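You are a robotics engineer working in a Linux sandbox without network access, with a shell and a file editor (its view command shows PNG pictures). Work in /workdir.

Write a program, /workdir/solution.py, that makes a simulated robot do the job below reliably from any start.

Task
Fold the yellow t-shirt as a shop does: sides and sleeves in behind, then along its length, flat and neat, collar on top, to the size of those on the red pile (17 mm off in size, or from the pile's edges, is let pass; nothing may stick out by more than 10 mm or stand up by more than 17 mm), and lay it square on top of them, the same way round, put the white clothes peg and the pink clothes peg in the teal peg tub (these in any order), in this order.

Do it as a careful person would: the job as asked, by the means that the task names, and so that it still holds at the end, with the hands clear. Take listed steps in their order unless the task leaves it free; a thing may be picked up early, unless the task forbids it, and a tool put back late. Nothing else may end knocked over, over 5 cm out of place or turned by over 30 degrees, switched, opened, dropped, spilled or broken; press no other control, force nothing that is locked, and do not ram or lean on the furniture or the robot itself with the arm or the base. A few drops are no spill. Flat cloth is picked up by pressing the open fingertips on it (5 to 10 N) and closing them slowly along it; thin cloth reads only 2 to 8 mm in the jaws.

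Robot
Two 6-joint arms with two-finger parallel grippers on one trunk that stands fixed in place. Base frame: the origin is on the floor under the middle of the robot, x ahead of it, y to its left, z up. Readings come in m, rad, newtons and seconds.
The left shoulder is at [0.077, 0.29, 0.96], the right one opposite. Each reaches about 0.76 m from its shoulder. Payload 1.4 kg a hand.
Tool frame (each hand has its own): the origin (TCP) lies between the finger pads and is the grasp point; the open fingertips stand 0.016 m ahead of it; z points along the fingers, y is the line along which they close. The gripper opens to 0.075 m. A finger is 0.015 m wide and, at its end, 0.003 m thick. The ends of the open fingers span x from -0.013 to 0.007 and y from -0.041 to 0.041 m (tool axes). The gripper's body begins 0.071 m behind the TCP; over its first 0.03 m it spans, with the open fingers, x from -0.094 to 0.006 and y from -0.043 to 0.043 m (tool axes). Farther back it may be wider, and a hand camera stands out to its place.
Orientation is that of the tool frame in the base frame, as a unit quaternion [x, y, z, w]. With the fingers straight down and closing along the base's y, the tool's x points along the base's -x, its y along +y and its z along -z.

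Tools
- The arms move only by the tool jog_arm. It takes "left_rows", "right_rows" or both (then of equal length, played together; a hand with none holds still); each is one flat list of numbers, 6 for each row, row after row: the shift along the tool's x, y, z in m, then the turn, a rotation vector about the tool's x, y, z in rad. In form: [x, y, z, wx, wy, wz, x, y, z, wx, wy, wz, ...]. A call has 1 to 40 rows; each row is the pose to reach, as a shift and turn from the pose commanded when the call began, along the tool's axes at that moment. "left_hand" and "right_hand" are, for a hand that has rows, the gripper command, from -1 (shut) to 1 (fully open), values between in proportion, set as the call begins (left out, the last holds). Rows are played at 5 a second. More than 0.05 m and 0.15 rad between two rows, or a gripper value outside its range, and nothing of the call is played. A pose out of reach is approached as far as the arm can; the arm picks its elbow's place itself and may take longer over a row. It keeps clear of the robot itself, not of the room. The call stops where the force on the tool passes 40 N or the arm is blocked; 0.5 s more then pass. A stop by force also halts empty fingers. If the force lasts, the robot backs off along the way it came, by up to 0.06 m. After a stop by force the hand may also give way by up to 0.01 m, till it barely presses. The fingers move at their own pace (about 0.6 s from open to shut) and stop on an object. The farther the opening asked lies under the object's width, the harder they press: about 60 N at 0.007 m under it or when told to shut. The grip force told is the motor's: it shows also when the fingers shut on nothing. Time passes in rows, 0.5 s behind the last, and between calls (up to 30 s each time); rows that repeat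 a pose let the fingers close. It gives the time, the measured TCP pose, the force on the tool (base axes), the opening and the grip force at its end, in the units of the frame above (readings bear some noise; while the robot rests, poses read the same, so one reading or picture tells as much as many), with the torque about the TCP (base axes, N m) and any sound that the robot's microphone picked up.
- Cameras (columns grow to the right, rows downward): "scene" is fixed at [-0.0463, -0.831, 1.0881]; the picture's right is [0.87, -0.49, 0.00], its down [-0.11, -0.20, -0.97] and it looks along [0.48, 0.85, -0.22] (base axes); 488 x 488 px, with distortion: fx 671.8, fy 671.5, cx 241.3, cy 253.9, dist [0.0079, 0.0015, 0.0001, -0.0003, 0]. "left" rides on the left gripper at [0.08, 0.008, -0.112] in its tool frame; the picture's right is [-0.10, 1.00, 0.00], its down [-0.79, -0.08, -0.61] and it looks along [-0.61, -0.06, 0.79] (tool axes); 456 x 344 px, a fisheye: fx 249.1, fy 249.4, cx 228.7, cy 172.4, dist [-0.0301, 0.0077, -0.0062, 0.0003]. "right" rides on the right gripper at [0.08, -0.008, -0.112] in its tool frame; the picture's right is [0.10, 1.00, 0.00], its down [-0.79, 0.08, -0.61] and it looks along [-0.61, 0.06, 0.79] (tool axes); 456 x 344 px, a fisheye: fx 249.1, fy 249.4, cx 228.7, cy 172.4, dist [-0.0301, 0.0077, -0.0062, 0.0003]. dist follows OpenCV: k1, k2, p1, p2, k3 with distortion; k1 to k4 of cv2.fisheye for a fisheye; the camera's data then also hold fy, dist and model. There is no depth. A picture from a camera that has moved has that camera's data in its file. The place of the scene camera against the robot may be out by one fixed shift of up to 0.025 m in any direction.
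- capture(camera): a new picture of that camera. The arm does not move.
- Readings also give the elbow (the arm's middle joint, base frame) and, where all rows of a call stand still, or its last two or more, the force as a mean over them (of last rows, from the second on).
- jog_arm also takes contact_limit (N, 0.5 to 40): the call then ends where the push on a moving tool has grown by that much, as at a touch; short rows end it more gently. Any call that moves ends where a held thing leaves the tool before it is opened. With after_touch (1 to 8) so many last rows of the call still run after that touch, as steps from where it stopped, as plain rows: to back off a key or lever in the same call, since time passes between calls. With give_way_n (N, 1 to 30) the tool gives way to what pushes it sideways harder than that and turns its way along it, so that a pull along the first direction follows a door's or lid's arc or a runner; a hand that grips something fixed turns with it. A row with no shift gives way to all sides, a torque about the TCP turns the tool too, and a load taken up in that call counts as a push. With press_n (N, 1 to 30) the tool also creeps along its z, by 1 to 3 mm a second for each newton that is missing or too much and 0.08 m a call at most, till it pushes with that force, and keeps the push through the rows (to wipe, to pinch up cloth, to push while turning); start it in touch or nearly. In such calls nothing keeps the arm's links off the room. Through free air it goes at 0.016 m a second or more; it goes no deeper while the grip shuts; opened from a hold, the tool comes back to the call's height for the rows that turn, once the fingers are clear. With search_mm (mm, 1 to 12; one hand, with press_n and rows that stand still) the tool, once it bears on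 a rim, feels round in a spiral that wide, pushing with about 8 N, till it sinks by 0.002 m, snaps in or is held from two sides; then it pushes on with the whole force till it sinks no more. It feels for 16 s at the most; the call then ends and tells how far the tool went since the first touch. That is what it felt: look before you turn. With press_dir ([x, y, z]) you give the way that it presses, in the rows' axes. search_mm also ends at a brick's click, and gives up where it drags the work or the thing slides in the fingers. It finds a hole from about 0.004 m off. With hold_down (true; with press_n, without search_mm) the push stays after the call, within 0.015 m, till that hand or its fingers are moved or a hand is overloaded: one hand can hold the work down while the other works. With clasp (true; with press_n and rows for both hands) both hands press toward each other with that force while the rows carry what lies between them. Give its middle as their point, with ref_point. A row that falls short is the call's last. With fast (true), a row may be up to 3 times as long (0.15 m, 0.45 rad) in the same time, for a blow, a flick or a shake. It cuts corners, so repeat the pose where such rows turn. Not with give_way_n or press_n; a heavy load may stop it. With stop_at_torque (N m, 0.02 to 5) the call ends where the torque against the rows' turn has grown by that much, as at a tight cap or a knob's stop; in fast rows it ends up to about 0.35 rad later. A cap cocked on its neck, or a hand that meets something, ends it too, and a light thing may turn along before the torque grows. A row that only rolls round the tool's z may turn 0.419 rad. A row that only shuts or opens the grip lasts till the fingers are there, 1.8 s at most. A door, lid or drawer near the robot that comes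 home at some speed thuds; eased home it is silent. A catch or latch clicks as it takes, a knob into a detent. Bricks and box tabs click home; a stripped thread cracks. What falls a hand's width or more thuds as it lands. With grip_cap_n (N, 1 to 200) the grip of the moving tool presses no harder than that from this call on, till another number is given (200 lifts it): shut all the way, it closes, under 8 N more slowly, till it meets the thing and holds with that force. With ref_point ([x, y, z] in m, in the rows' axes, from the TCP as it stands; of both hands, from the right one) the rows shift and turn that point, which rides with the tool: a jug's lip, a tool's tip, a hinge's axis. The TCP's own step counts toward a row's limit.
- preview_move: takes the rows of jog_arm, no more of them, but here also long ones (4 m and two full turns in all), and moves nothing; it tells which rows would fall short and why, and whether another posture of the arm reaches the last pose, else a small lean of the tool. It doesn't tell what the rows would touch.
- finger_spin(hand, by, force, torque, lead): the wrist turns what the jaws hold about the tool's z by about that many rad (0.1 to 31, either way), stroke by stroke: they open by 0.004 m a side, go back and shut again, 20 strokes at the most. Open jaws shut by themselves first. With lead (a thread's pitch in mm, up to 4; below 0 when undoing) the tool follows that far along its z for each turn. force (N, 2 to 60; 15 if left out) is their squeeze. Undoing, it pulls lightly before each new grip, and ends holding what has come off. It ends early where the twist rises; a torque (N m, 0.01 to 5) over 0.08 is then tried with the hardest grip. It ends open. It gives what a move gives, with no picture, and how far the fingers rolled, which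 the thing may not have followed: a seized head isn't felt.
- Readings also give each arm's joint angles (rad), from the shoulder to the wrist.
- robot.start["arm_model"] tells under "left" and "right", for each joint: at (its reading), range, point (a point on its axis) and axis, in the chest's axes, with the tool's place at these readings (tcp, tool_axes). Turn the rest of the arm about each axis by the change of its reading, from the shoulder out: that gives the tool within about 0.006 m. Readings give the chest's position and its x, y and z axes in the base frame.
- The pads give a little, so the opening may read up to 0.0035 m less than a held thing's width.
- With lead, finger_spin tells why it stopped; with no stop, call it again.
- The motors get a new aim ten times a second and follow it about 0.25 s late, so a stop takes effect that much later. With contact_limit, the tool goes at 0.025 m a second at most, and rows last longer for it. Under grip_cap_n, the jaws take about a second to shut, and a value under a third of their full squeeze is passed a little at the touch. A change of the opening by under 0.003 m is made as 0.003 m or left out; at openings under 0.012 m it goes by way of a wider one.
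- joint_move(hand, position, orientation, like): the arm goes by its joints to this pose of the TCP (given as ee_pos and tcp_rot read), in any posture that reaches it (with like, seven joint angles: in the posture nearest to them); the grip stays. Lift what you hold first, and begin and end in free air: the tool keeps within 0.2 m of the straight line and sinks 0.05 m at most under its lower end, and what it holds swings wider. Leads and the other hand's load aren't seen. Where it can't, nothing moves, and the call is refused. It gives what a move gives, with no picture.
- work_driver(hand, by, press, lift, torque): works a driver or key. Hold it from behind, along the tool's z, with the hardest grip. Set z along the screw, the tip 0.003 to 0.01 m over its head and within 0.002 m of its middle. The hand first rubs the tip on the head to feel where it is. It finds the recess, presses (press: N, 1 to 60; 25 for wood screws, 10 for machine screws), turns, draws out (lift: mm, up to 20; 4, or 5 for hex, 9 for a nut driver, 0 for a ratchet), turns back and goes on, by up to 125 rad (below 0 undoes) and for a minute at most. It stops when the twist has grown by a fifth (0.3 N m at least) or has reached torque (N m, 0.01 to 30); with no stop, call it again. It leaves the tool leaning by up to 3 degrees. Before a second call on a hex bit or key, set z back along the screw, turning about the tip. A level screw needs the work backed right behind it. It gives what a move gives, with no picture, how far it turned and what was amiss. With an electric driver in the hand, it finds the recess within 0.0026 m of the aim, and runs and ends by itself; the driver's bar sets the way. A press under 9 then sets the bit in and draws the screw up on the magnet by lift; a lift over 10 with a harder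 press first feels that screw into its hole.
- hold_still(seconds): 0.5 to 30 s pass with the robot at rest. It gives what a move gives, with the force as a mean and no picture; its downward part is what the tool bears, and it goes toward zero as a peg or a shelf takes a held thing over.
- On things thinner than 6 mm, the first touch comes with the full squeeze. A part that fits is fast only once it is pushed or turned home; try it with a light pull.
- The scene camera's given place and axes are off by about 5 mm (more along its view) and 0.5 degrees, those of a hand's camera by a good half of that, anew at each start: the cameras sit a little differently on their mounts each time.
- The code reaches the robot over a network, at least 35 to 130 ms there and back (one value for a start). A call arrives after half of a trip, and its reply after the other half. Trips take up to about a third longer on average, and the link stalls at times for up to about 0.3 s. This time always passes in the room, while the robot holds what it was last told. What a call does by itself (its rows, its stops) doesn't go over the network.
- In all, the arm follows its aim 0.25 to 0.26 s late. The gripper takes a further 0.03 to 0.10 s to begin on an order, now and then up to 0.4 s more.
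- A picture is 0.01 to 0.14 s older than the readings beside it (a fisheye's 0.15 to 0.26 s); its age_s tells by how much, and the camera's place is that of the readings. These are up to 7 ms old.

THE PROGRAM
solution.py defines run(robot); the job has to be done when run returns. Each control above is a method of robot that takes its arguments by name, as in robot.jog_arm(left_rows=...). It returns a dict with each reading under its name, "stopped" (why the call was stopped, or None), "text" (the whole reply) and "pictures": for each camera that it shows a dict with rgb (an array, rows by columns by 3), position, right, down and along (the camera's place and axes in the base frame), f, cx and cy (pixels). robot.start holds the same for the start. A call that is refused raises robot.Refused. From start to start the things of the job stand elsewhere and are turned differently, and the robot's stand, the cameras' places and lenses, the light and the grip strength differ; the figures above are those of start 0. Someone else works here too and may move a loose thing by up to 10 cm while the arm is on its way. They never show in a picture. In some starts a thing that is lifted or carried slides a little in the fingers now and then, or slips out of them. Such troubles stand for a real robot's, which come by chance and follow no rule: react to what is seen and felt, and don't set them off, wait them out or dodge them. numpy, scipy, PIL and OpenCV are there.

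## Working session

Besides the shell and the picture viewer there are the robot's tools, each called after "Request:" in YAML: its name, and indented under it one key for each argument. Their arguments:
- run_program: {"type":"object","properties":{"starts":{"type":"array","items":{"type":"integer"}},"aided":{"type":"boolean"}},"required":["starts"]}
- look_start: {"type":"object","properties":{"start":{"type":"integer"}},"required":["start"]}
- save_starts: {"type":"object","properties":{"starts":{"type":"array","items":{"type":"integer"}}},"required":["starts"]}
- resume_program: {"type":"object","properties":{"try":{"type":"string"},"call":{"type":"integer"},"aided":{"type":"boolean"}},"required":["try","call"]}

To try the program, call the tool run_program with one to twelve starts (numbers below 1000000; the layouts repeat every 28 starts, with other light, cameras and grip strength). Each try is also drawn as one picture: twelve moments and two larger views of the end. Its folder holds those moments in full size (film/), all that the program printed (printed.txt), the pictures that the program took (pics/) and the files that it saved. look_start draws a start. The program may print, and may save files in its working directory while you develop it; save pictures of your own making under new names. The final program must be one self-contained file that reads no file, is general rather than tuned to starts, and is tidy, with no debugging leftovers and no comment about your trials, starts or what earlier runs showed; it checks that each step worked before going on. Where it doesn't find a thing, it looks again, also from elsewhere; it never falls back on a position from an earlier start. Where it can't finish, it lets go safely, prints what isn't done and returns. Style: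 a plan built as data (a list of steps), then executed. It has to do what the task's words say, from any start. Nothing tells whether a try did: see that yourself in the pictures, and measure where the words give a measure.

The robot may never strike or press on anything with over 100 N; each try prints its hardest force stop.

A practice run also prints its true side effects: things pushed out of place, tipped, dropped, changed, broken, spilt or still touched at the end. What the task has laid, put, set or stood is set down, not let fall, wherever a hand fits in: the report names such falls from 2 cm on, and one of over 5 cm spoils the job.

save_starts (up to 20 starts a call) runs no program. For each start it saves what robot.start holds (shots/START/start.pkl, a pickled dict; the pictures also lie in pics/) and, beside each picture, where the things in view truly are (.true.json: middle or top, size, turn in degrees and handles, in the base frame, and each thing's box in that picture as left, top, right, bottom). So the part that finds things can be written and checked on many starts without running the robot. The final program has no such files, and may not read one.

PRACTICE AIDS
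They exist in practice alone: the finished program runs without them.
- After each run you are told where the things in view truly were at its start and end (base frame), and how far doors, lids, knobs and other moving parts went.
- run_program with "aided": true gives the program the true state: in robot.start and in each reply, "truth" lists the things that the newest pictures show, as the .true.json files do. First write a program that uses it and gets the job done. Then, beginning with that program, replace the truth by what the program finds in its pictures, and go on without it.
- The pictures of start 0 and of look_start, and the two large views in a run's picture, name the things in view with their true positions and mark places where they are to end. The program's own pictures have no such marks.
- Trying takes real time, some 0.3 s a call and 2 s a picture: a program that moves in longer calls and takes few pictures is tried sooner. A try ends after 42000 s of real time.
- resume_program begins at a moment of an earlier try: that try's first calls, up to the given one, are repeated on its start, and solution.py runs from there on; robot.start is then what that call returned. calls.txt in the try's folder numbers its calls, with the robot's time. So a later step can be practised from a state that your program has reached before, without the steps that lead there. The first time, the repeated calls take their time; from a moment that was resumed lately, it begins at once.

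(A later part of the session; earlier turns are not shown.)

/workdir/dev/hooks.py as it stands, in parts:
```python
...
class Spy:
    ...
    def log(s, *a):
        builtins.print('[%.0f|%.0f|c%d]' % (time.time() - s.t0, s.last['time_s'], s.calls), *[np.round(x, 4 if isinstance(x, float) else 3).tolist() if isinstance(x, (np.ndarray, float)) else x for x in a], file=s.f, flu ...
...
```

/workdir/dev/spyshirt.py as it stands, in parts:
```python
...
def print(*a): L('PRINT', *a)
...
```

View /workdir/pics/tmp.png

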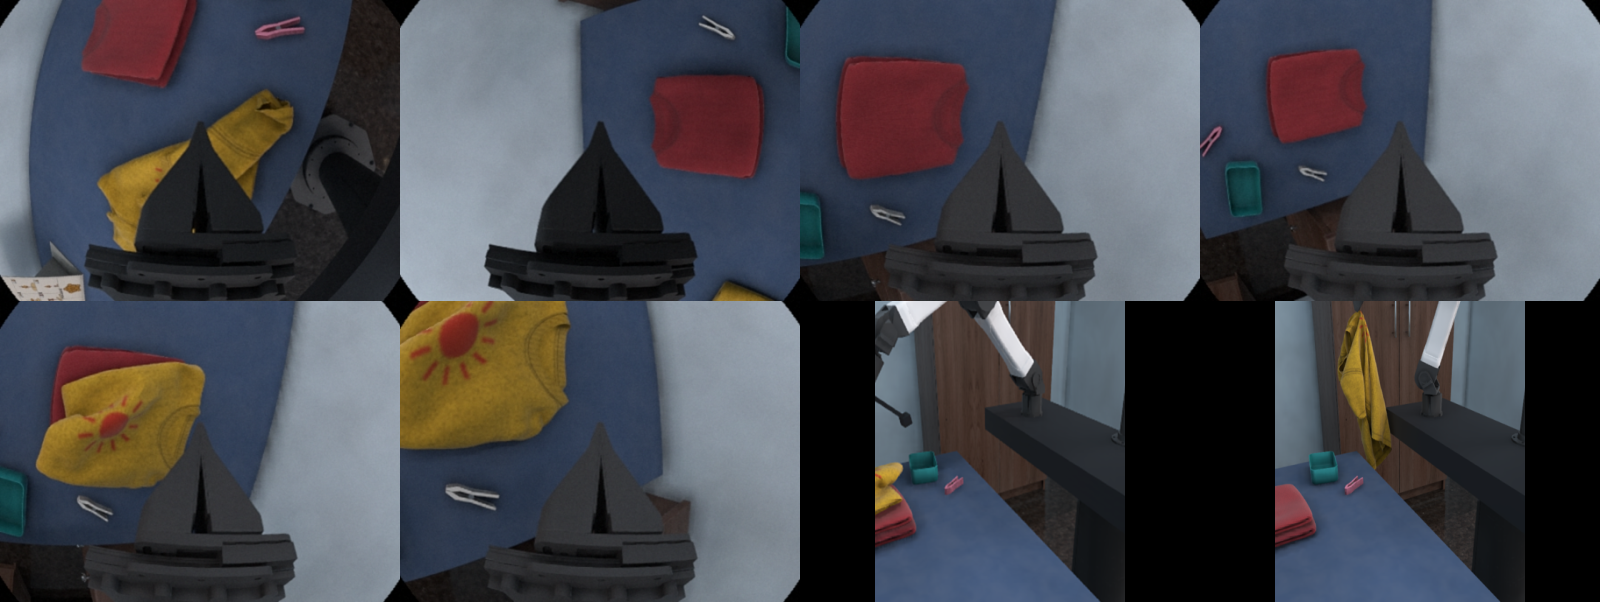

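```bash
cd /workdir && cat dev/packs.py dev/x19.py dev/dry.py; sed -n 1,30p src/b_camera.py; grep -nE 'def |^[A-Z_, ]+ =' src/a_geometry.py | cut -c1-150
```

```text
# packs.py size cols RUNS: packets upright, on the table and on the pile, with measures
exec(open('/workdir/dev/off.py').read())
import re
sz=int(sys.argv[1]); ims=[]
def pic(L,turn,name,P=None):
    s=sight_at(L); p=Packet(s.outline,turn); f=P or p.frame; q=p.frame.local(s.outline.points)
    b=np.r_[-q[:,0].min(),q[:,0].max(),-q[:,1].min()]-p.size[[0,0,1]]/2
    u=np.linspace(-.145,.145,sz); pl=f(np.stack(np.meshgrid(u,-u),-1)); im=cv2.remap(s.im,s.g.pixels(pl).astype(np.float32),None,cv2.INTER_CUBIC); im*=170/np.percentile(im[...,0],80); im=im.clip(0,255).astype(np.uint8)
    c=((FOLDED/2)/.29*sz).astype(int); cv2.rectangle(im,tuple(sz//2-c),tuple(sz//2+c),(255,255,255),1)
    h=1000*(L['truth']['yellow t-shirt']['top_z']-TABLE)-42*bool(P) if L['truth'] else 0
    cv2.putText(im,'%s h%d %dx%d'%(name,h,*(1000*np.ptp(q,axis=0))),(2,12),0,.45,(255,255,255),1); cv2.putText(im,'b %d %d %d  %dx%d'%(*(1000*b),*(1000*p.size)),(2,sz-4),0,.45,(255,255,255),1); ims.append(im)
for r in sorted(sum((glob.glob('/workdir/runs/%s_*'%x) for x in sys.argv[3:]),[])):
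    t=open(r+'/log.txt').read(); LK=None
    for part in t.split('STEP fold it along')[1:]:
        part=part.split('STEP spread')[0]; m=re.search(r'\] look (\d+) its_length.*?packet \[.*?\] \[.*?\] (\S+)',part,re.S)
        if not m: continue
        try: LK=LK or looks(os.path.basename(r))
        except Exception: break
        N=[int(n) for n in re.findall(r'\] look (\d+) ',part)]; k=r.split('start')[1]; pic(LK[int(m[1])-1],float(m[2]),k)
        if ' seen ' in part and LK[N[-1]-1]['h']>.055: P=Frame(*[LK[n-1]['haul']['pile'] for n in N if 'haul' in LK[n-1]][-1]); pic(LK[N[-1]-1],P.turn,k+'P',P)
        else: ims.append(0*ims[0])
save('tmp',tile(ims,int(sys.argv[2])))
# resume before the haul; parameters are popped from dev/queue.txt
def profiles(s): pass
def run(robot):
    global SPY
    import re
    Q = open('/workdir/dev/queue.txt').read().strip().split('\n'); 
    if START > 0: open('/workdir/dev/queue.txt', 'w').write('\n'.join(Q[1:]))
    exec(Q[0], globals()); SPY = Spy(robot); rig = Rig(SPY); L('PARAM', Q[0]); plan = make_plan(rig); sc = Scene(rig)
    for a in rig.arms: rig.get_in_step(a, a.rest_joints())
    load_scene(sc, START); hands, eyes = Hands(rig, sc), Eyes(rig, sc); folder = Folder(rig, sc, hands, eyes, None); st = Stacker(rig, sc, hands, eyes, folder)
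    import glob
    t = open(sorted(glob.glob('/workdir/runs/*_start%d' % START))[0] + '/log.txt').read().split('STEP lay it on')[0]; m = re.findall(r'packet (\[.*?\]) (\[.*?\]) (\S+)', t)[-1]
    class P: frame = Frame(eval(m[1]), float(m[2]))
    folder.packet = P; NOTE[0] = 'the_pile'; L('STEP lay it on')
    try: st.stack()
    except Trouble as e: L('TROUBLE', e)
    except Exception: L('CRASH', traceback.format_exc()[-900:])
# whole solution.py (with hooks) against a fake robot with ideal cloth: python3 dev/dry.py layout [tail]
import os,sys,pickle
N=int(sys.argv[1]); os.makedirs('/tmp/dry_start%d'%N,exist_ok=True); os.chdir('/tmp/dry_start%d'%N)
exec(open('/workdir/solution.py').read())
class R:
  def capture(camera): return dict(pictures={camera:dict(rgb=np.zeros((4,4,3)))})
  start=pickle.load(open('/workdir/shots/0/start.pkl','rb')); Refused=KeyError
def keep_scene(sc): pass
def play(s,tracks,jaws=None,push=0.,settle=0):
    for a,t in tracks.items(): a.aim=a.read=a.command=np.array(t[-1]); a.in_step=True; a.width=.0065; s.commands(a,t,np.broadcast_to(push,len(t)))
    return True
Rig.grip=lambda s,j,*a: [setattr(x,'width',0) for x in j]
Rig.play=play; Rig.allows=lambda s,t: True
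HALF=[(0,0),(.159,0),(.159,.258),*CUFF,(.21,.343),(.173,.373),SHOULDER_END]+HALF_COLLAR; FULL=np.array(HALF+mirrored(HALF)); W={}
def explore(sc):
    load_scene(sc,N); W.update(P=cv2.convexHull(np.float32(disc(sc.shirt.mean(0),.1)))[:,0],up=None,sc=sc); [sc.things.pop(p,0) for p in PEGS]
    for a in sc.rig.arms: a.aim=a.rest_joints()
    SPY.truth={'yellow t-shirt':dict(own_corners=[[0,0,0]]*2+[[.4,.2,0]]*2,neck=[0,0,0],corners=[[0,0,0]]*4,centre=[0,0,0],top_z=.75),'folded red t-shirt':dict(centre=[0,0,0],yaw=0)}
Scene.explore=explore
def clear_away(s,n): pass
Pegs.clear_away=Pegs.put_in_tub=clear_away; Scene.find_pile=lambda s: None
def snap(rig,arm):
    v=View(arm,None); g=Grid((.5,.2),.6,.001); im=np.zeros((g.size,g.size,3),np.uint8); im[:]=(70,90,125); cv2.fillPoly(im,[g.pixels(W['P']).round().astype(np.int32)],(180,140,30))
    if W['up'] is not None: cv2.circle(im,tuple(g.pixels(W['up']).astype(int)),25,(170,50,30),-1)
    v.rgb=g.sample(im,v.ground(np.stack(np.meshgrid(np.arange(456),np.arange(344)),-1),W.get('h',.005))); v.rgb[300:,170:290]=60; return v
Rig.snap=snap
watch(Lay,'ways',lambda s,r,g,f,*a: W.update(lay=s,f=f))
def laid(hands,r,course,*a):
    f,lay,w=W['f'],W['lay'],course.ways; n=NOTE[0]; RECT=np.array([(-.094,-.115),(.094,-.115),(.094,.115),(-.094,.115)]); mid=np.mean([x.places[-1,:2] for x in w],0)
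    if n in('any','end'): W.update(P=f(lay.rim.widened(.01)))
    elif n=='ends':
        g=Frame((0,0),f.turn+np.pi-.9); g=Frame(f(0,.5)-g(.159,0),g.turn); W.update(P=g(FULL[1:-4]))
    elif n=='side': W.update(P=f(FULL.clip(-1,[.15,1])),up=f(0,.283))
    elif n=='first_side': W.update(P=f(FULL.clip(-1,[.097,1])),up=None)
    elif n=='second_side': pass
    elif n=='second_sleeve': W.update(P=f(FULL.clip([-.09,-1],[.097,1])))
    else:
        g=Frame(mid+.075*f.up,f.turn+np.pi) if n=='its_length' else W['sc'].pile if n=='the_pile' else Frame(Frame(mid,w[0].closing[-1]-np.pi)(-.082,.015),w[0].closing[-1]-np.pi)
        W.update(P=g(RECT),up=g(0,-.04),h=.015+.042*(n=='the_pile'))
watch(Hands,'set_down',laid)
PK=np.array([(-.094,-.113),(.094,-.113),(.094,.089),*np.subtract(HALF_COLLAR+mirrored(HALF_COLLAR),(0,.324)),(-.094,.089)])
watch(Haul,'ways',lambda h,r,*a: a and W.update(P=h.expected(PK),up=h.expected(0,-.04),h=.055))
run(R); builtins.print(''.join(l[:170] for l in open('log.txt').readlines()[-int((sys.argv+[4])[2]):]))
# ---------------------------------------------------------------- pictures

HAND_OUTLINE_SHUT = np.array([(230, 122), (268, 175), (302, 228), (308, 248), (356, 244), (370, 300), (325, 344),
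                              (140, 344), (118, 295), (126, 240), (160, 236), (195, 170)])
HAND_OUTLINE_OPEN = np.array([(165, 130), (184, 145), (186, 258), (228, 258), (232, 234), (285, 230), (281, 130),
                              (298, 120), (330, 160), (375, 200), (408, 245), (365, 305), (325, 344), (150, 344),
                              (105, 295), (68, 245)])


def camera_axes(picture):
    u, _, v = np.linalg.svd(np.array([picture["right"], picture["down"], picture["along"]], float).T)
    return u @ v


def clear_pixels(side, shut):
    """The part of a hand camera's picture that its own gripper does not cover."""
    mask = np.zeros((344, 456), np.uint8)
    cv2.circle(mask, (228, 172), 250, 1, -1)
    cv2.rectangle(mask, (0, 0), (455, 343), 0, 5)
    cv2.fillPoly(mask, [HAND_OUTLINE_SHUT if shut else HAND_OUTLINE_OPEN], 0)
    return (mask if side == "left" else mask[:, ::-1]) > 0


class Lens:
    """A fisheye lens."""

    def __init__(self, picture):
        self.focal = np.array([picture["f"], picture["fy"]], float)
        self.centre = np.array([picture["cx"], picture["cy"]], float)
        self.k = np.array(picture["dist"], float)
27:TABLE = 0.74
28:UP = np.array([0.0, 0.0, 1.0])
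31:def rot_x(a):
36:def rot_y(a):
41:def rot_z(a):
46:def rot_of(vector):
50:def turn_of(matrix):
54:def norm(v):
58:def unit(v):
63:def heading(angle):
67:def angle_of(v):
71:def left_of(v):
75:def wrap(angle, period=2 * np.pi):
79:def above(xy, height):
83:def disc(centre, radius):
89:def on_plane(xy, height):
97:BASES = {"left": np.array([0.06, 0.3, 0.96]), "right": np.array([0.06, -0.3, 0.96])}
98:SHOULDER, UPPER_ARM, FOREARM, FOREARM_BEND, WRIST = 0.02, 0.264, 0.2522, -0.2401, 0.074
99:TIP_AHEAD = 0.016
100:TIP = np.array([0.044, 0.0, 0.1663 + TIP_AHEAD])
101:JOINT_LOW = np.array([-2.4, -1.0, 0.45, -1.49, -1.45, -2.0])
102:JOINT_HIGH = np.array([2.4, 2.0, 2.95, 1.49, 1.45, 2.0])
103:JOINT_LAG = np.array([0.004, 0.011, 0.010, 0.008, 0.008, 0.007])
104:JOINT_STIFFNESS = np.array([80.0, 80.0, 80.0, 10.0, 10.0, 10.0])
105:LINK_MASSES = np.array([1.2, 0.9, 0.45, 0.35, 0.7])
106:JAW_OPEN = 0.075
109:def skeleton(base, q):
121:def forward(base, q):
126:def inverse(base, p, tool):
141:def gravity_load(points, axes, tool):
151:def tool_frame(facing, lean=0.0, roll=0.0):
160:    ERROR_SPREAD = np.r_[[0.02] * 3, [0.05] * 3, [0.004] * 3, [0.006] * 3, [0.002] * 4, [0.002] * 6, [0.004] * 3]
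162:    def __init__(self, side, start):
179:    def update(self, reply):
185:    def joint_error(self, q):
189:    def pose_at(self, q, way=0.0):
193:    def pose(self):
196:    def aimed_pose(self):
199:    def joints_for(self, p, tool):
203:    def camera_at(self, q, way=0.0):
207:    def bearing(self, p):
210:    def distance(self, p):
213:    def spare_reach(self, places, height):
217:    def spare_pinch(self, places, closing, twist):
222:    def within_reach(self, place, height):
225:    def rest_joints(self):
```

```bash
cd /workdir && cat dev/off.py; timeout 500 python3 dev/packs.py 250 8 049 050
```

```text
# offline access to the sources and to saved looks
import glob,pickle,os,sys
exec(''.join(open(f).read() for f in sorted(glob.glob('/workdir/src/[a-y]_*.py'))))
def save(name, img): cv2.imwrite('/workdir/pics/'+name + '.png', np.clip(img[..., ::-1], 0, 255).astype(np.uint8))
_S=pickle.load(open('/workdir/shots/0/start.pkl','rb'))
ARMS={s:Arm(s,_S) for s in ('left','right')}
def views_of(look):
    out=[]
    for t in look['views']:
        v=View(ARMS[t[0]],t[1] if t[1].ndim==3 else cv2.imdecode(t[1],1)[...,::-1]); v.position,v.axes,v.shut=t[2:5]; out.append(v)
    return out
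def looks(run): return pickle.load(open(glob.glob('/workdir/runs/'+run.rstrip('/')+'/looks.pkl')[0],'rb'))
def survey_of(n):
    D=pickle.load(open('/workdir/dev/sv/%d.pkl'%n,'rb'))
    for s,e in zip(('left','right'),D['errors']): ARMS[s]=Arm(s,D['start']); ARMS[s].error=e
    return D
def tile(ims,cols):
    ims=list(ims)
    while len(ims)%cols: ims.append(0*ims[0])
    return np.vstack([np.hstack(ims[i:i+cols]) for i in range(0,len(ims),cols)])
class _Robot: start=_S
_RIG=[]
def scene_of(n):
    if not _RIG: _RIG.append(Rig(_Robot))
    sc=Scene(_RIG[0]); D = pickle.load(open('/workdir/dev/scene/%d.pkl' % n, 'rb')); sc.rig.left.error, sc.rig.right.error = D['errors']; sc.survey.table, sc.survey.places, sc.shirt = D['table'], D['places'], disc(D['heap'], .17)
    sc.pile = Frame(*D['pile']); sc.things = {k: Block(**b) for k, b in D['things'].items()}
    for a in sc.rig.arms: a.aim=a.rest_joints()
    return sc
def draw_scene(sc,g):
    P=g.all_places(); im=np.zeros(P.shape[:2]+(3,),np.uint8); im[sc.survey.margin(P)>0]=(60,80,110)
    for k,b in list(sc.things.items())+[('t',TRUNK[0])]: im[b.gap(P)<0]={'pile':(190,50,50),'tub':(0,150,130)}.get(k,(130,130,130))
    for a in sc.rig.arms: cv2.circle(im,tuple(g.pixels(a.base).astype(int)),int(.65/g.cell),(0,160,0))
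    return im
def sight_at(look,h=None):
    g=Grid(look['c'],.4,.0015); im,seen=top_view(views_of(look),g,look['h'] if h is None else h); c=Colours(im); s=Sight(Outline(ndimage.binary_opening(c.shirt&seen,iterations=2),g),c,seen); s.im=im; s.g=g; return s
```

View /workdir/pics/tmp.png

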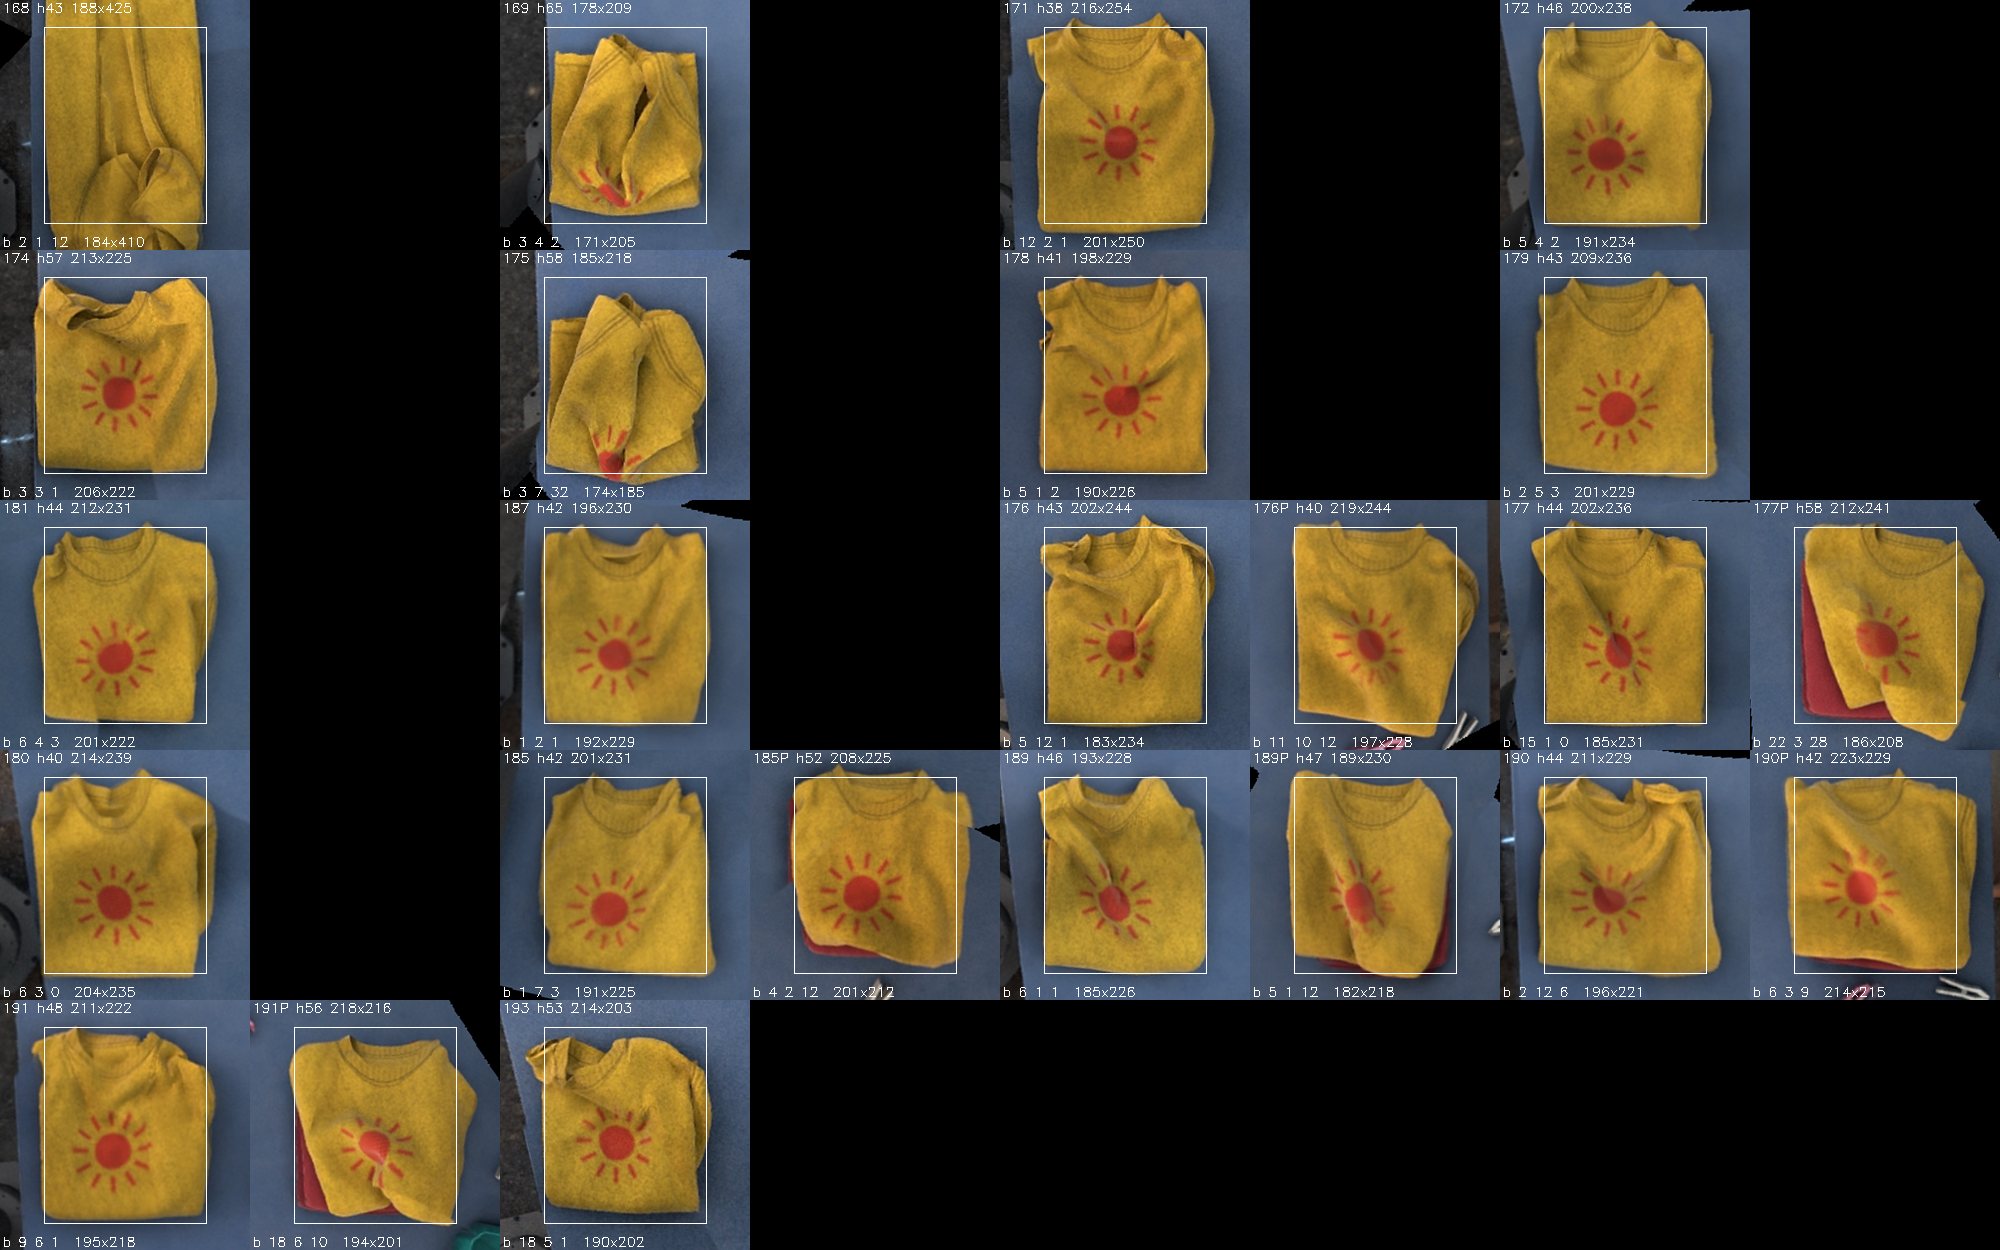

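```bash
cd /workdir && python3 - <<'P'
import glob,re
R=[]
for f in sorted(sum((glob.glob('runs/%03d_*/log.txt'%i) for i in range(44,51)),[])):
    t=open(f).read(); parts=t.split('STEP fold in the first side')
    for pre,p in zip(parts,parts[1:]):
        p=p.split('STEP spread')[0]; m=re.search(r'pinch (\w+) \[(\S+), (\S+)\]',p); w=re.findall(r'pinch True \[(\S+), (\S+)\]',pre)
        if not m or not w: continue
        o=re.search(r'PRINT (.*)',p); o=o[1] if o else ''
        R.append((float(m[2]),float(m[3]),float(w[-1][1]),float(w[-1][0]),f[5:8]+'/'+f.split('start')[1][:3],'X1 '+o[-8:] if 'first side' in o[:25] else 'X2' if 'second' in o[:25] else 'XL' if 'length' in o[:28] else 'ok'))
for r in sorted(R):
    if min(r[:4])<2.5 or r[5]!='ok': print(*r,end=' | ')
print(len(R),sum(r[5]=='ok' for r in R))
P
grep -nE 'note\(|get_in_step|robot\.' src/*.py | cut -c1-150
```

```text
1.9 1.9 3.0 3.0 049/170 X1  twisted | 1.9 3.0 3.0 2.2 050/182 X1  twisted | 2.0 2.2 4.2 3.9 049/168 X1  twisted | 2.0 2.6 1.8 2.4 046/128 ok | 2.1 1.8 2.3 2.5 048/167 X1 ace down | 2.1 2.1 3.3 3.3 047/150 X1 ace down | 2.2 2.1 4.2 2.2 046/118 XL | 2.2 2.4 2.9 2.0 047/153 X1 d neatly | 2.2 2.4 3.0 2.4 044/51/ XL | 2.2 2.4 5.3 3.7 047/153 X1 ace down | 2.2 2.9 2.2 2.4 048/154 ok | 2.2 3.0 2.6 2.2 045/95/ ok | 2.2 3.0 2.7 2.2 048/156 ok | 2.3 2.5 3.0 2.3 044/53/ X1 d neatly | 2.4 1.9 2.4 3.2 046/114 ok | 2.4 2.0 2.6 2.2 044/55/ XL | 2.4 2.2 2.4 2.2 049/174 X1  twisted | 2.4 2.2 3.6 2.2 045/94/ ok | 2.4 2.4 2.4 2.7 048/165 X1 d neatly | 2.4 2.4 3.6 4.8 048/166 X1 ace down | 2.4 2.4 4.2 2.1 048/162 X1 ace down | 2.4 3.0 1.9 2.7 044/51/ X1 d neatly | 2.4 3.1 3.2 2.7 046/119 X1 ace down | 2.5 1.8 2.5 2.1 047/142 ok | 2.5 2.5 2.5 2.3 048/157 ok | 2.5 2.5 2.8 2.5 048/167 XL | 2.5 2.5 3.2 2.1 044/49/ X1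 d neatly | 2.5 2.6 2.7 2.3 044/37/ XL | 2.5 2.7 3.0 2.7 047/140 XL | 2.5 2.8 2.2 2.2 050/192 X1 d neatly | 2.5 3.2 2.0 2.6 044/50/ X1 ace down | 2.6 1.9 3.3 2.6 045/92/ ok | 2.6 2.1 3.9 1.6 049/169 ok | 2.6 2.2 2.4 2.4 047/148 XL | 2.6 2.2 2.6 3.7 047/153 X1 ace down | 2.7 1.9 2.7 2.4 046/119 X1 d neatly | 2.7 2.0 2.6 2.4 045/111 ok | 2.7 2.4 2.4 1.9 044/47/ XL | 2.7 2.6 3.2 2.0 048/166 ok | 2.7 2.7 2.3 2.7 046/123 XL | 2.7 3.1 3.1 2.0 048/166 X1 d neatly | 2.8 2.0 3.2 2.4 047/143 XL | 2.8 2.1 3.5 2.3 048/167 X1 ace down | 2.8 2.3 3.0 2.5 044/49/ XL | 2.8 2.5 3.5 2.5 044/53/ XL | 2.9 2.2 2.2 4.0 047/144 X2 | 2.9 2.2 2.6 2.2 047/148 X1 ace down | 2.9 2.2 2.6 3.4 047/151 ok | 2.9 2.3 2.1 2.1 047/141 ok | 2.9 2.3 2.4 2.9 045/84/ ok | 2.9 2.4 3.1 3.4 047/148 X1 ace down | 2.9 2.9 2.7 2.1 044/29/ X1 d neatly | 2.9 2.9 2.8 2.9 048/164 X1 d neatly | 2.9 2.9 3.6 1.9 044/29/ X1 d neatly | 3.0 2.1 4.0 2.7 048/161 ok | 3.0 2.2 3.2 1.9 049/174 X1 d neatly | 3.0 2.2 3.5 3.8 047/151 XL | 3.0 2.4 4.1 2.4 044/51/ XL | 3.0 3.7 2.8 2.3 048/163 ok | 3.1 2.0 2.4 1.7 046/127 X1 ace down | 3.1 2.2 2.4 2.4 045/111 X1 d neatly | 3.1 2.2 4.2 2.9 046/112 ok | 3.1 2.4 2.6 3.1 044/55/ ok | 3.1 2.5 3.4 1.7 049/168 XL | 3.1 2.6 3.1 2.4 044/37/ X1 d neatly | 3.1 2.9 3.9 2.3 049/171 ok | 3.1 3.1 3.1 3.5 050/188 X1 d neatly | 3.2 1.7 2.0 2.0 049/179 X1 d neatly | 3.2 2.0 3.2 2.2 045/100 ok | 3.2 2.2 4.3 3.7 049/178 ok | 3.2 2.3 2.3 2.7 044/35/ XL | 3.2 2.5 2.8 2.3 048/167 X1 ace down | 3.2 2.7 2.4 2.2 044/47/ XL | 3.2 3.2 2.7 2.7 044/47/ X1 d neatly | 3.2 3.2 3.6 2.4 050/177 ok | 3.3 2.2 2.6 2.6 044/31/ ok | 3.3 2.2 3.3 3.5 047/153 X2 | 3.4 2.2 3.2 2.3 047/144 ok | 3.4 2.3 2.3 3.0 044/39/ XL | 3.4 2.4 3.0 1.9 047/146 X2 | 3.4 2.7 2.7 2.1 044/50/ X1 ace down | 3.4 2.9 3.1 2.2 048/160 ok | 3.4 3.6 2.1 2.7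 048/164 ok | 3.5 2.2 2.2 1.8 045/100 X1 d neatly | 3.5 2.4 4.0 2.0 047/153 X1 d neatly | 3.5 3.5 3.0 1.9 049/175 XL | 3.5 3.5 3.5 2.3 050/188 X1 d neatly | 3.6 2.1 3.0 3.0 048/162 X1 ace down | 3.7 2.6 2.9 2.2 044/31/ X2 | 3.9 2.3 3.0 2.5 049/181 ok | 4.0 2.2 3.8 3.8 050/189 ok | 4.2 2.9 3.6 3.1 050/193 X1 d neatly | 4.2 3.4 3.4 3.4 050/193 XL | 4.4 2.9 2.3 2.1 049/171 X1 d neatly | 4.7 2.5 2.7 1.9 044/29/ X1 d neatly | 4.8 2.3 4.3 2.0 044/50/ XL | 111 44
src/c_motion.py:8:        self.left, self.right = Arm("left", robot.start), Arm("right", robot.start)
src/c_motion.py:12:    def note(self, reply):
src/c_motion.py:16:    def get_in_step(self, arm, q):
src/c_motion.py:19:        reply = self.robot.joint_move(hand=arm.side, position=(p - TIP_AHEAD * tool[:, 2]).tolist(),
src/c_motion.py:22:        self.note(reply)
src/c_motion.py:29:        self.note(self.robot.jog_arm(**{arm.side + "_rows": [float(x) for share in (0.7, 1.4)
src/c_motion.py:33:                return self.get_in_step(arm, q)
src/c_motion.py:34:            except self.robot.Refused:
src/c_motion.py:72:            reply = self.robot.jog_arm(**call)
src/c_motion.py:73:            self.note(reply)
src/c_motion.py:89:            return "would meet" not in self.robot.preview_move(**call)["text"]
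src/c_motion.py:90:        except self.robot.Refused:
src/c_motion.py:129:        return View(arm, np.array(self.robot.capture(camera=arm.side)["pictures"][arm.side]["rgb"]))
src/d_survey.py:166:            self.rig.get_in_step(arm, arm.rest_joints())
```

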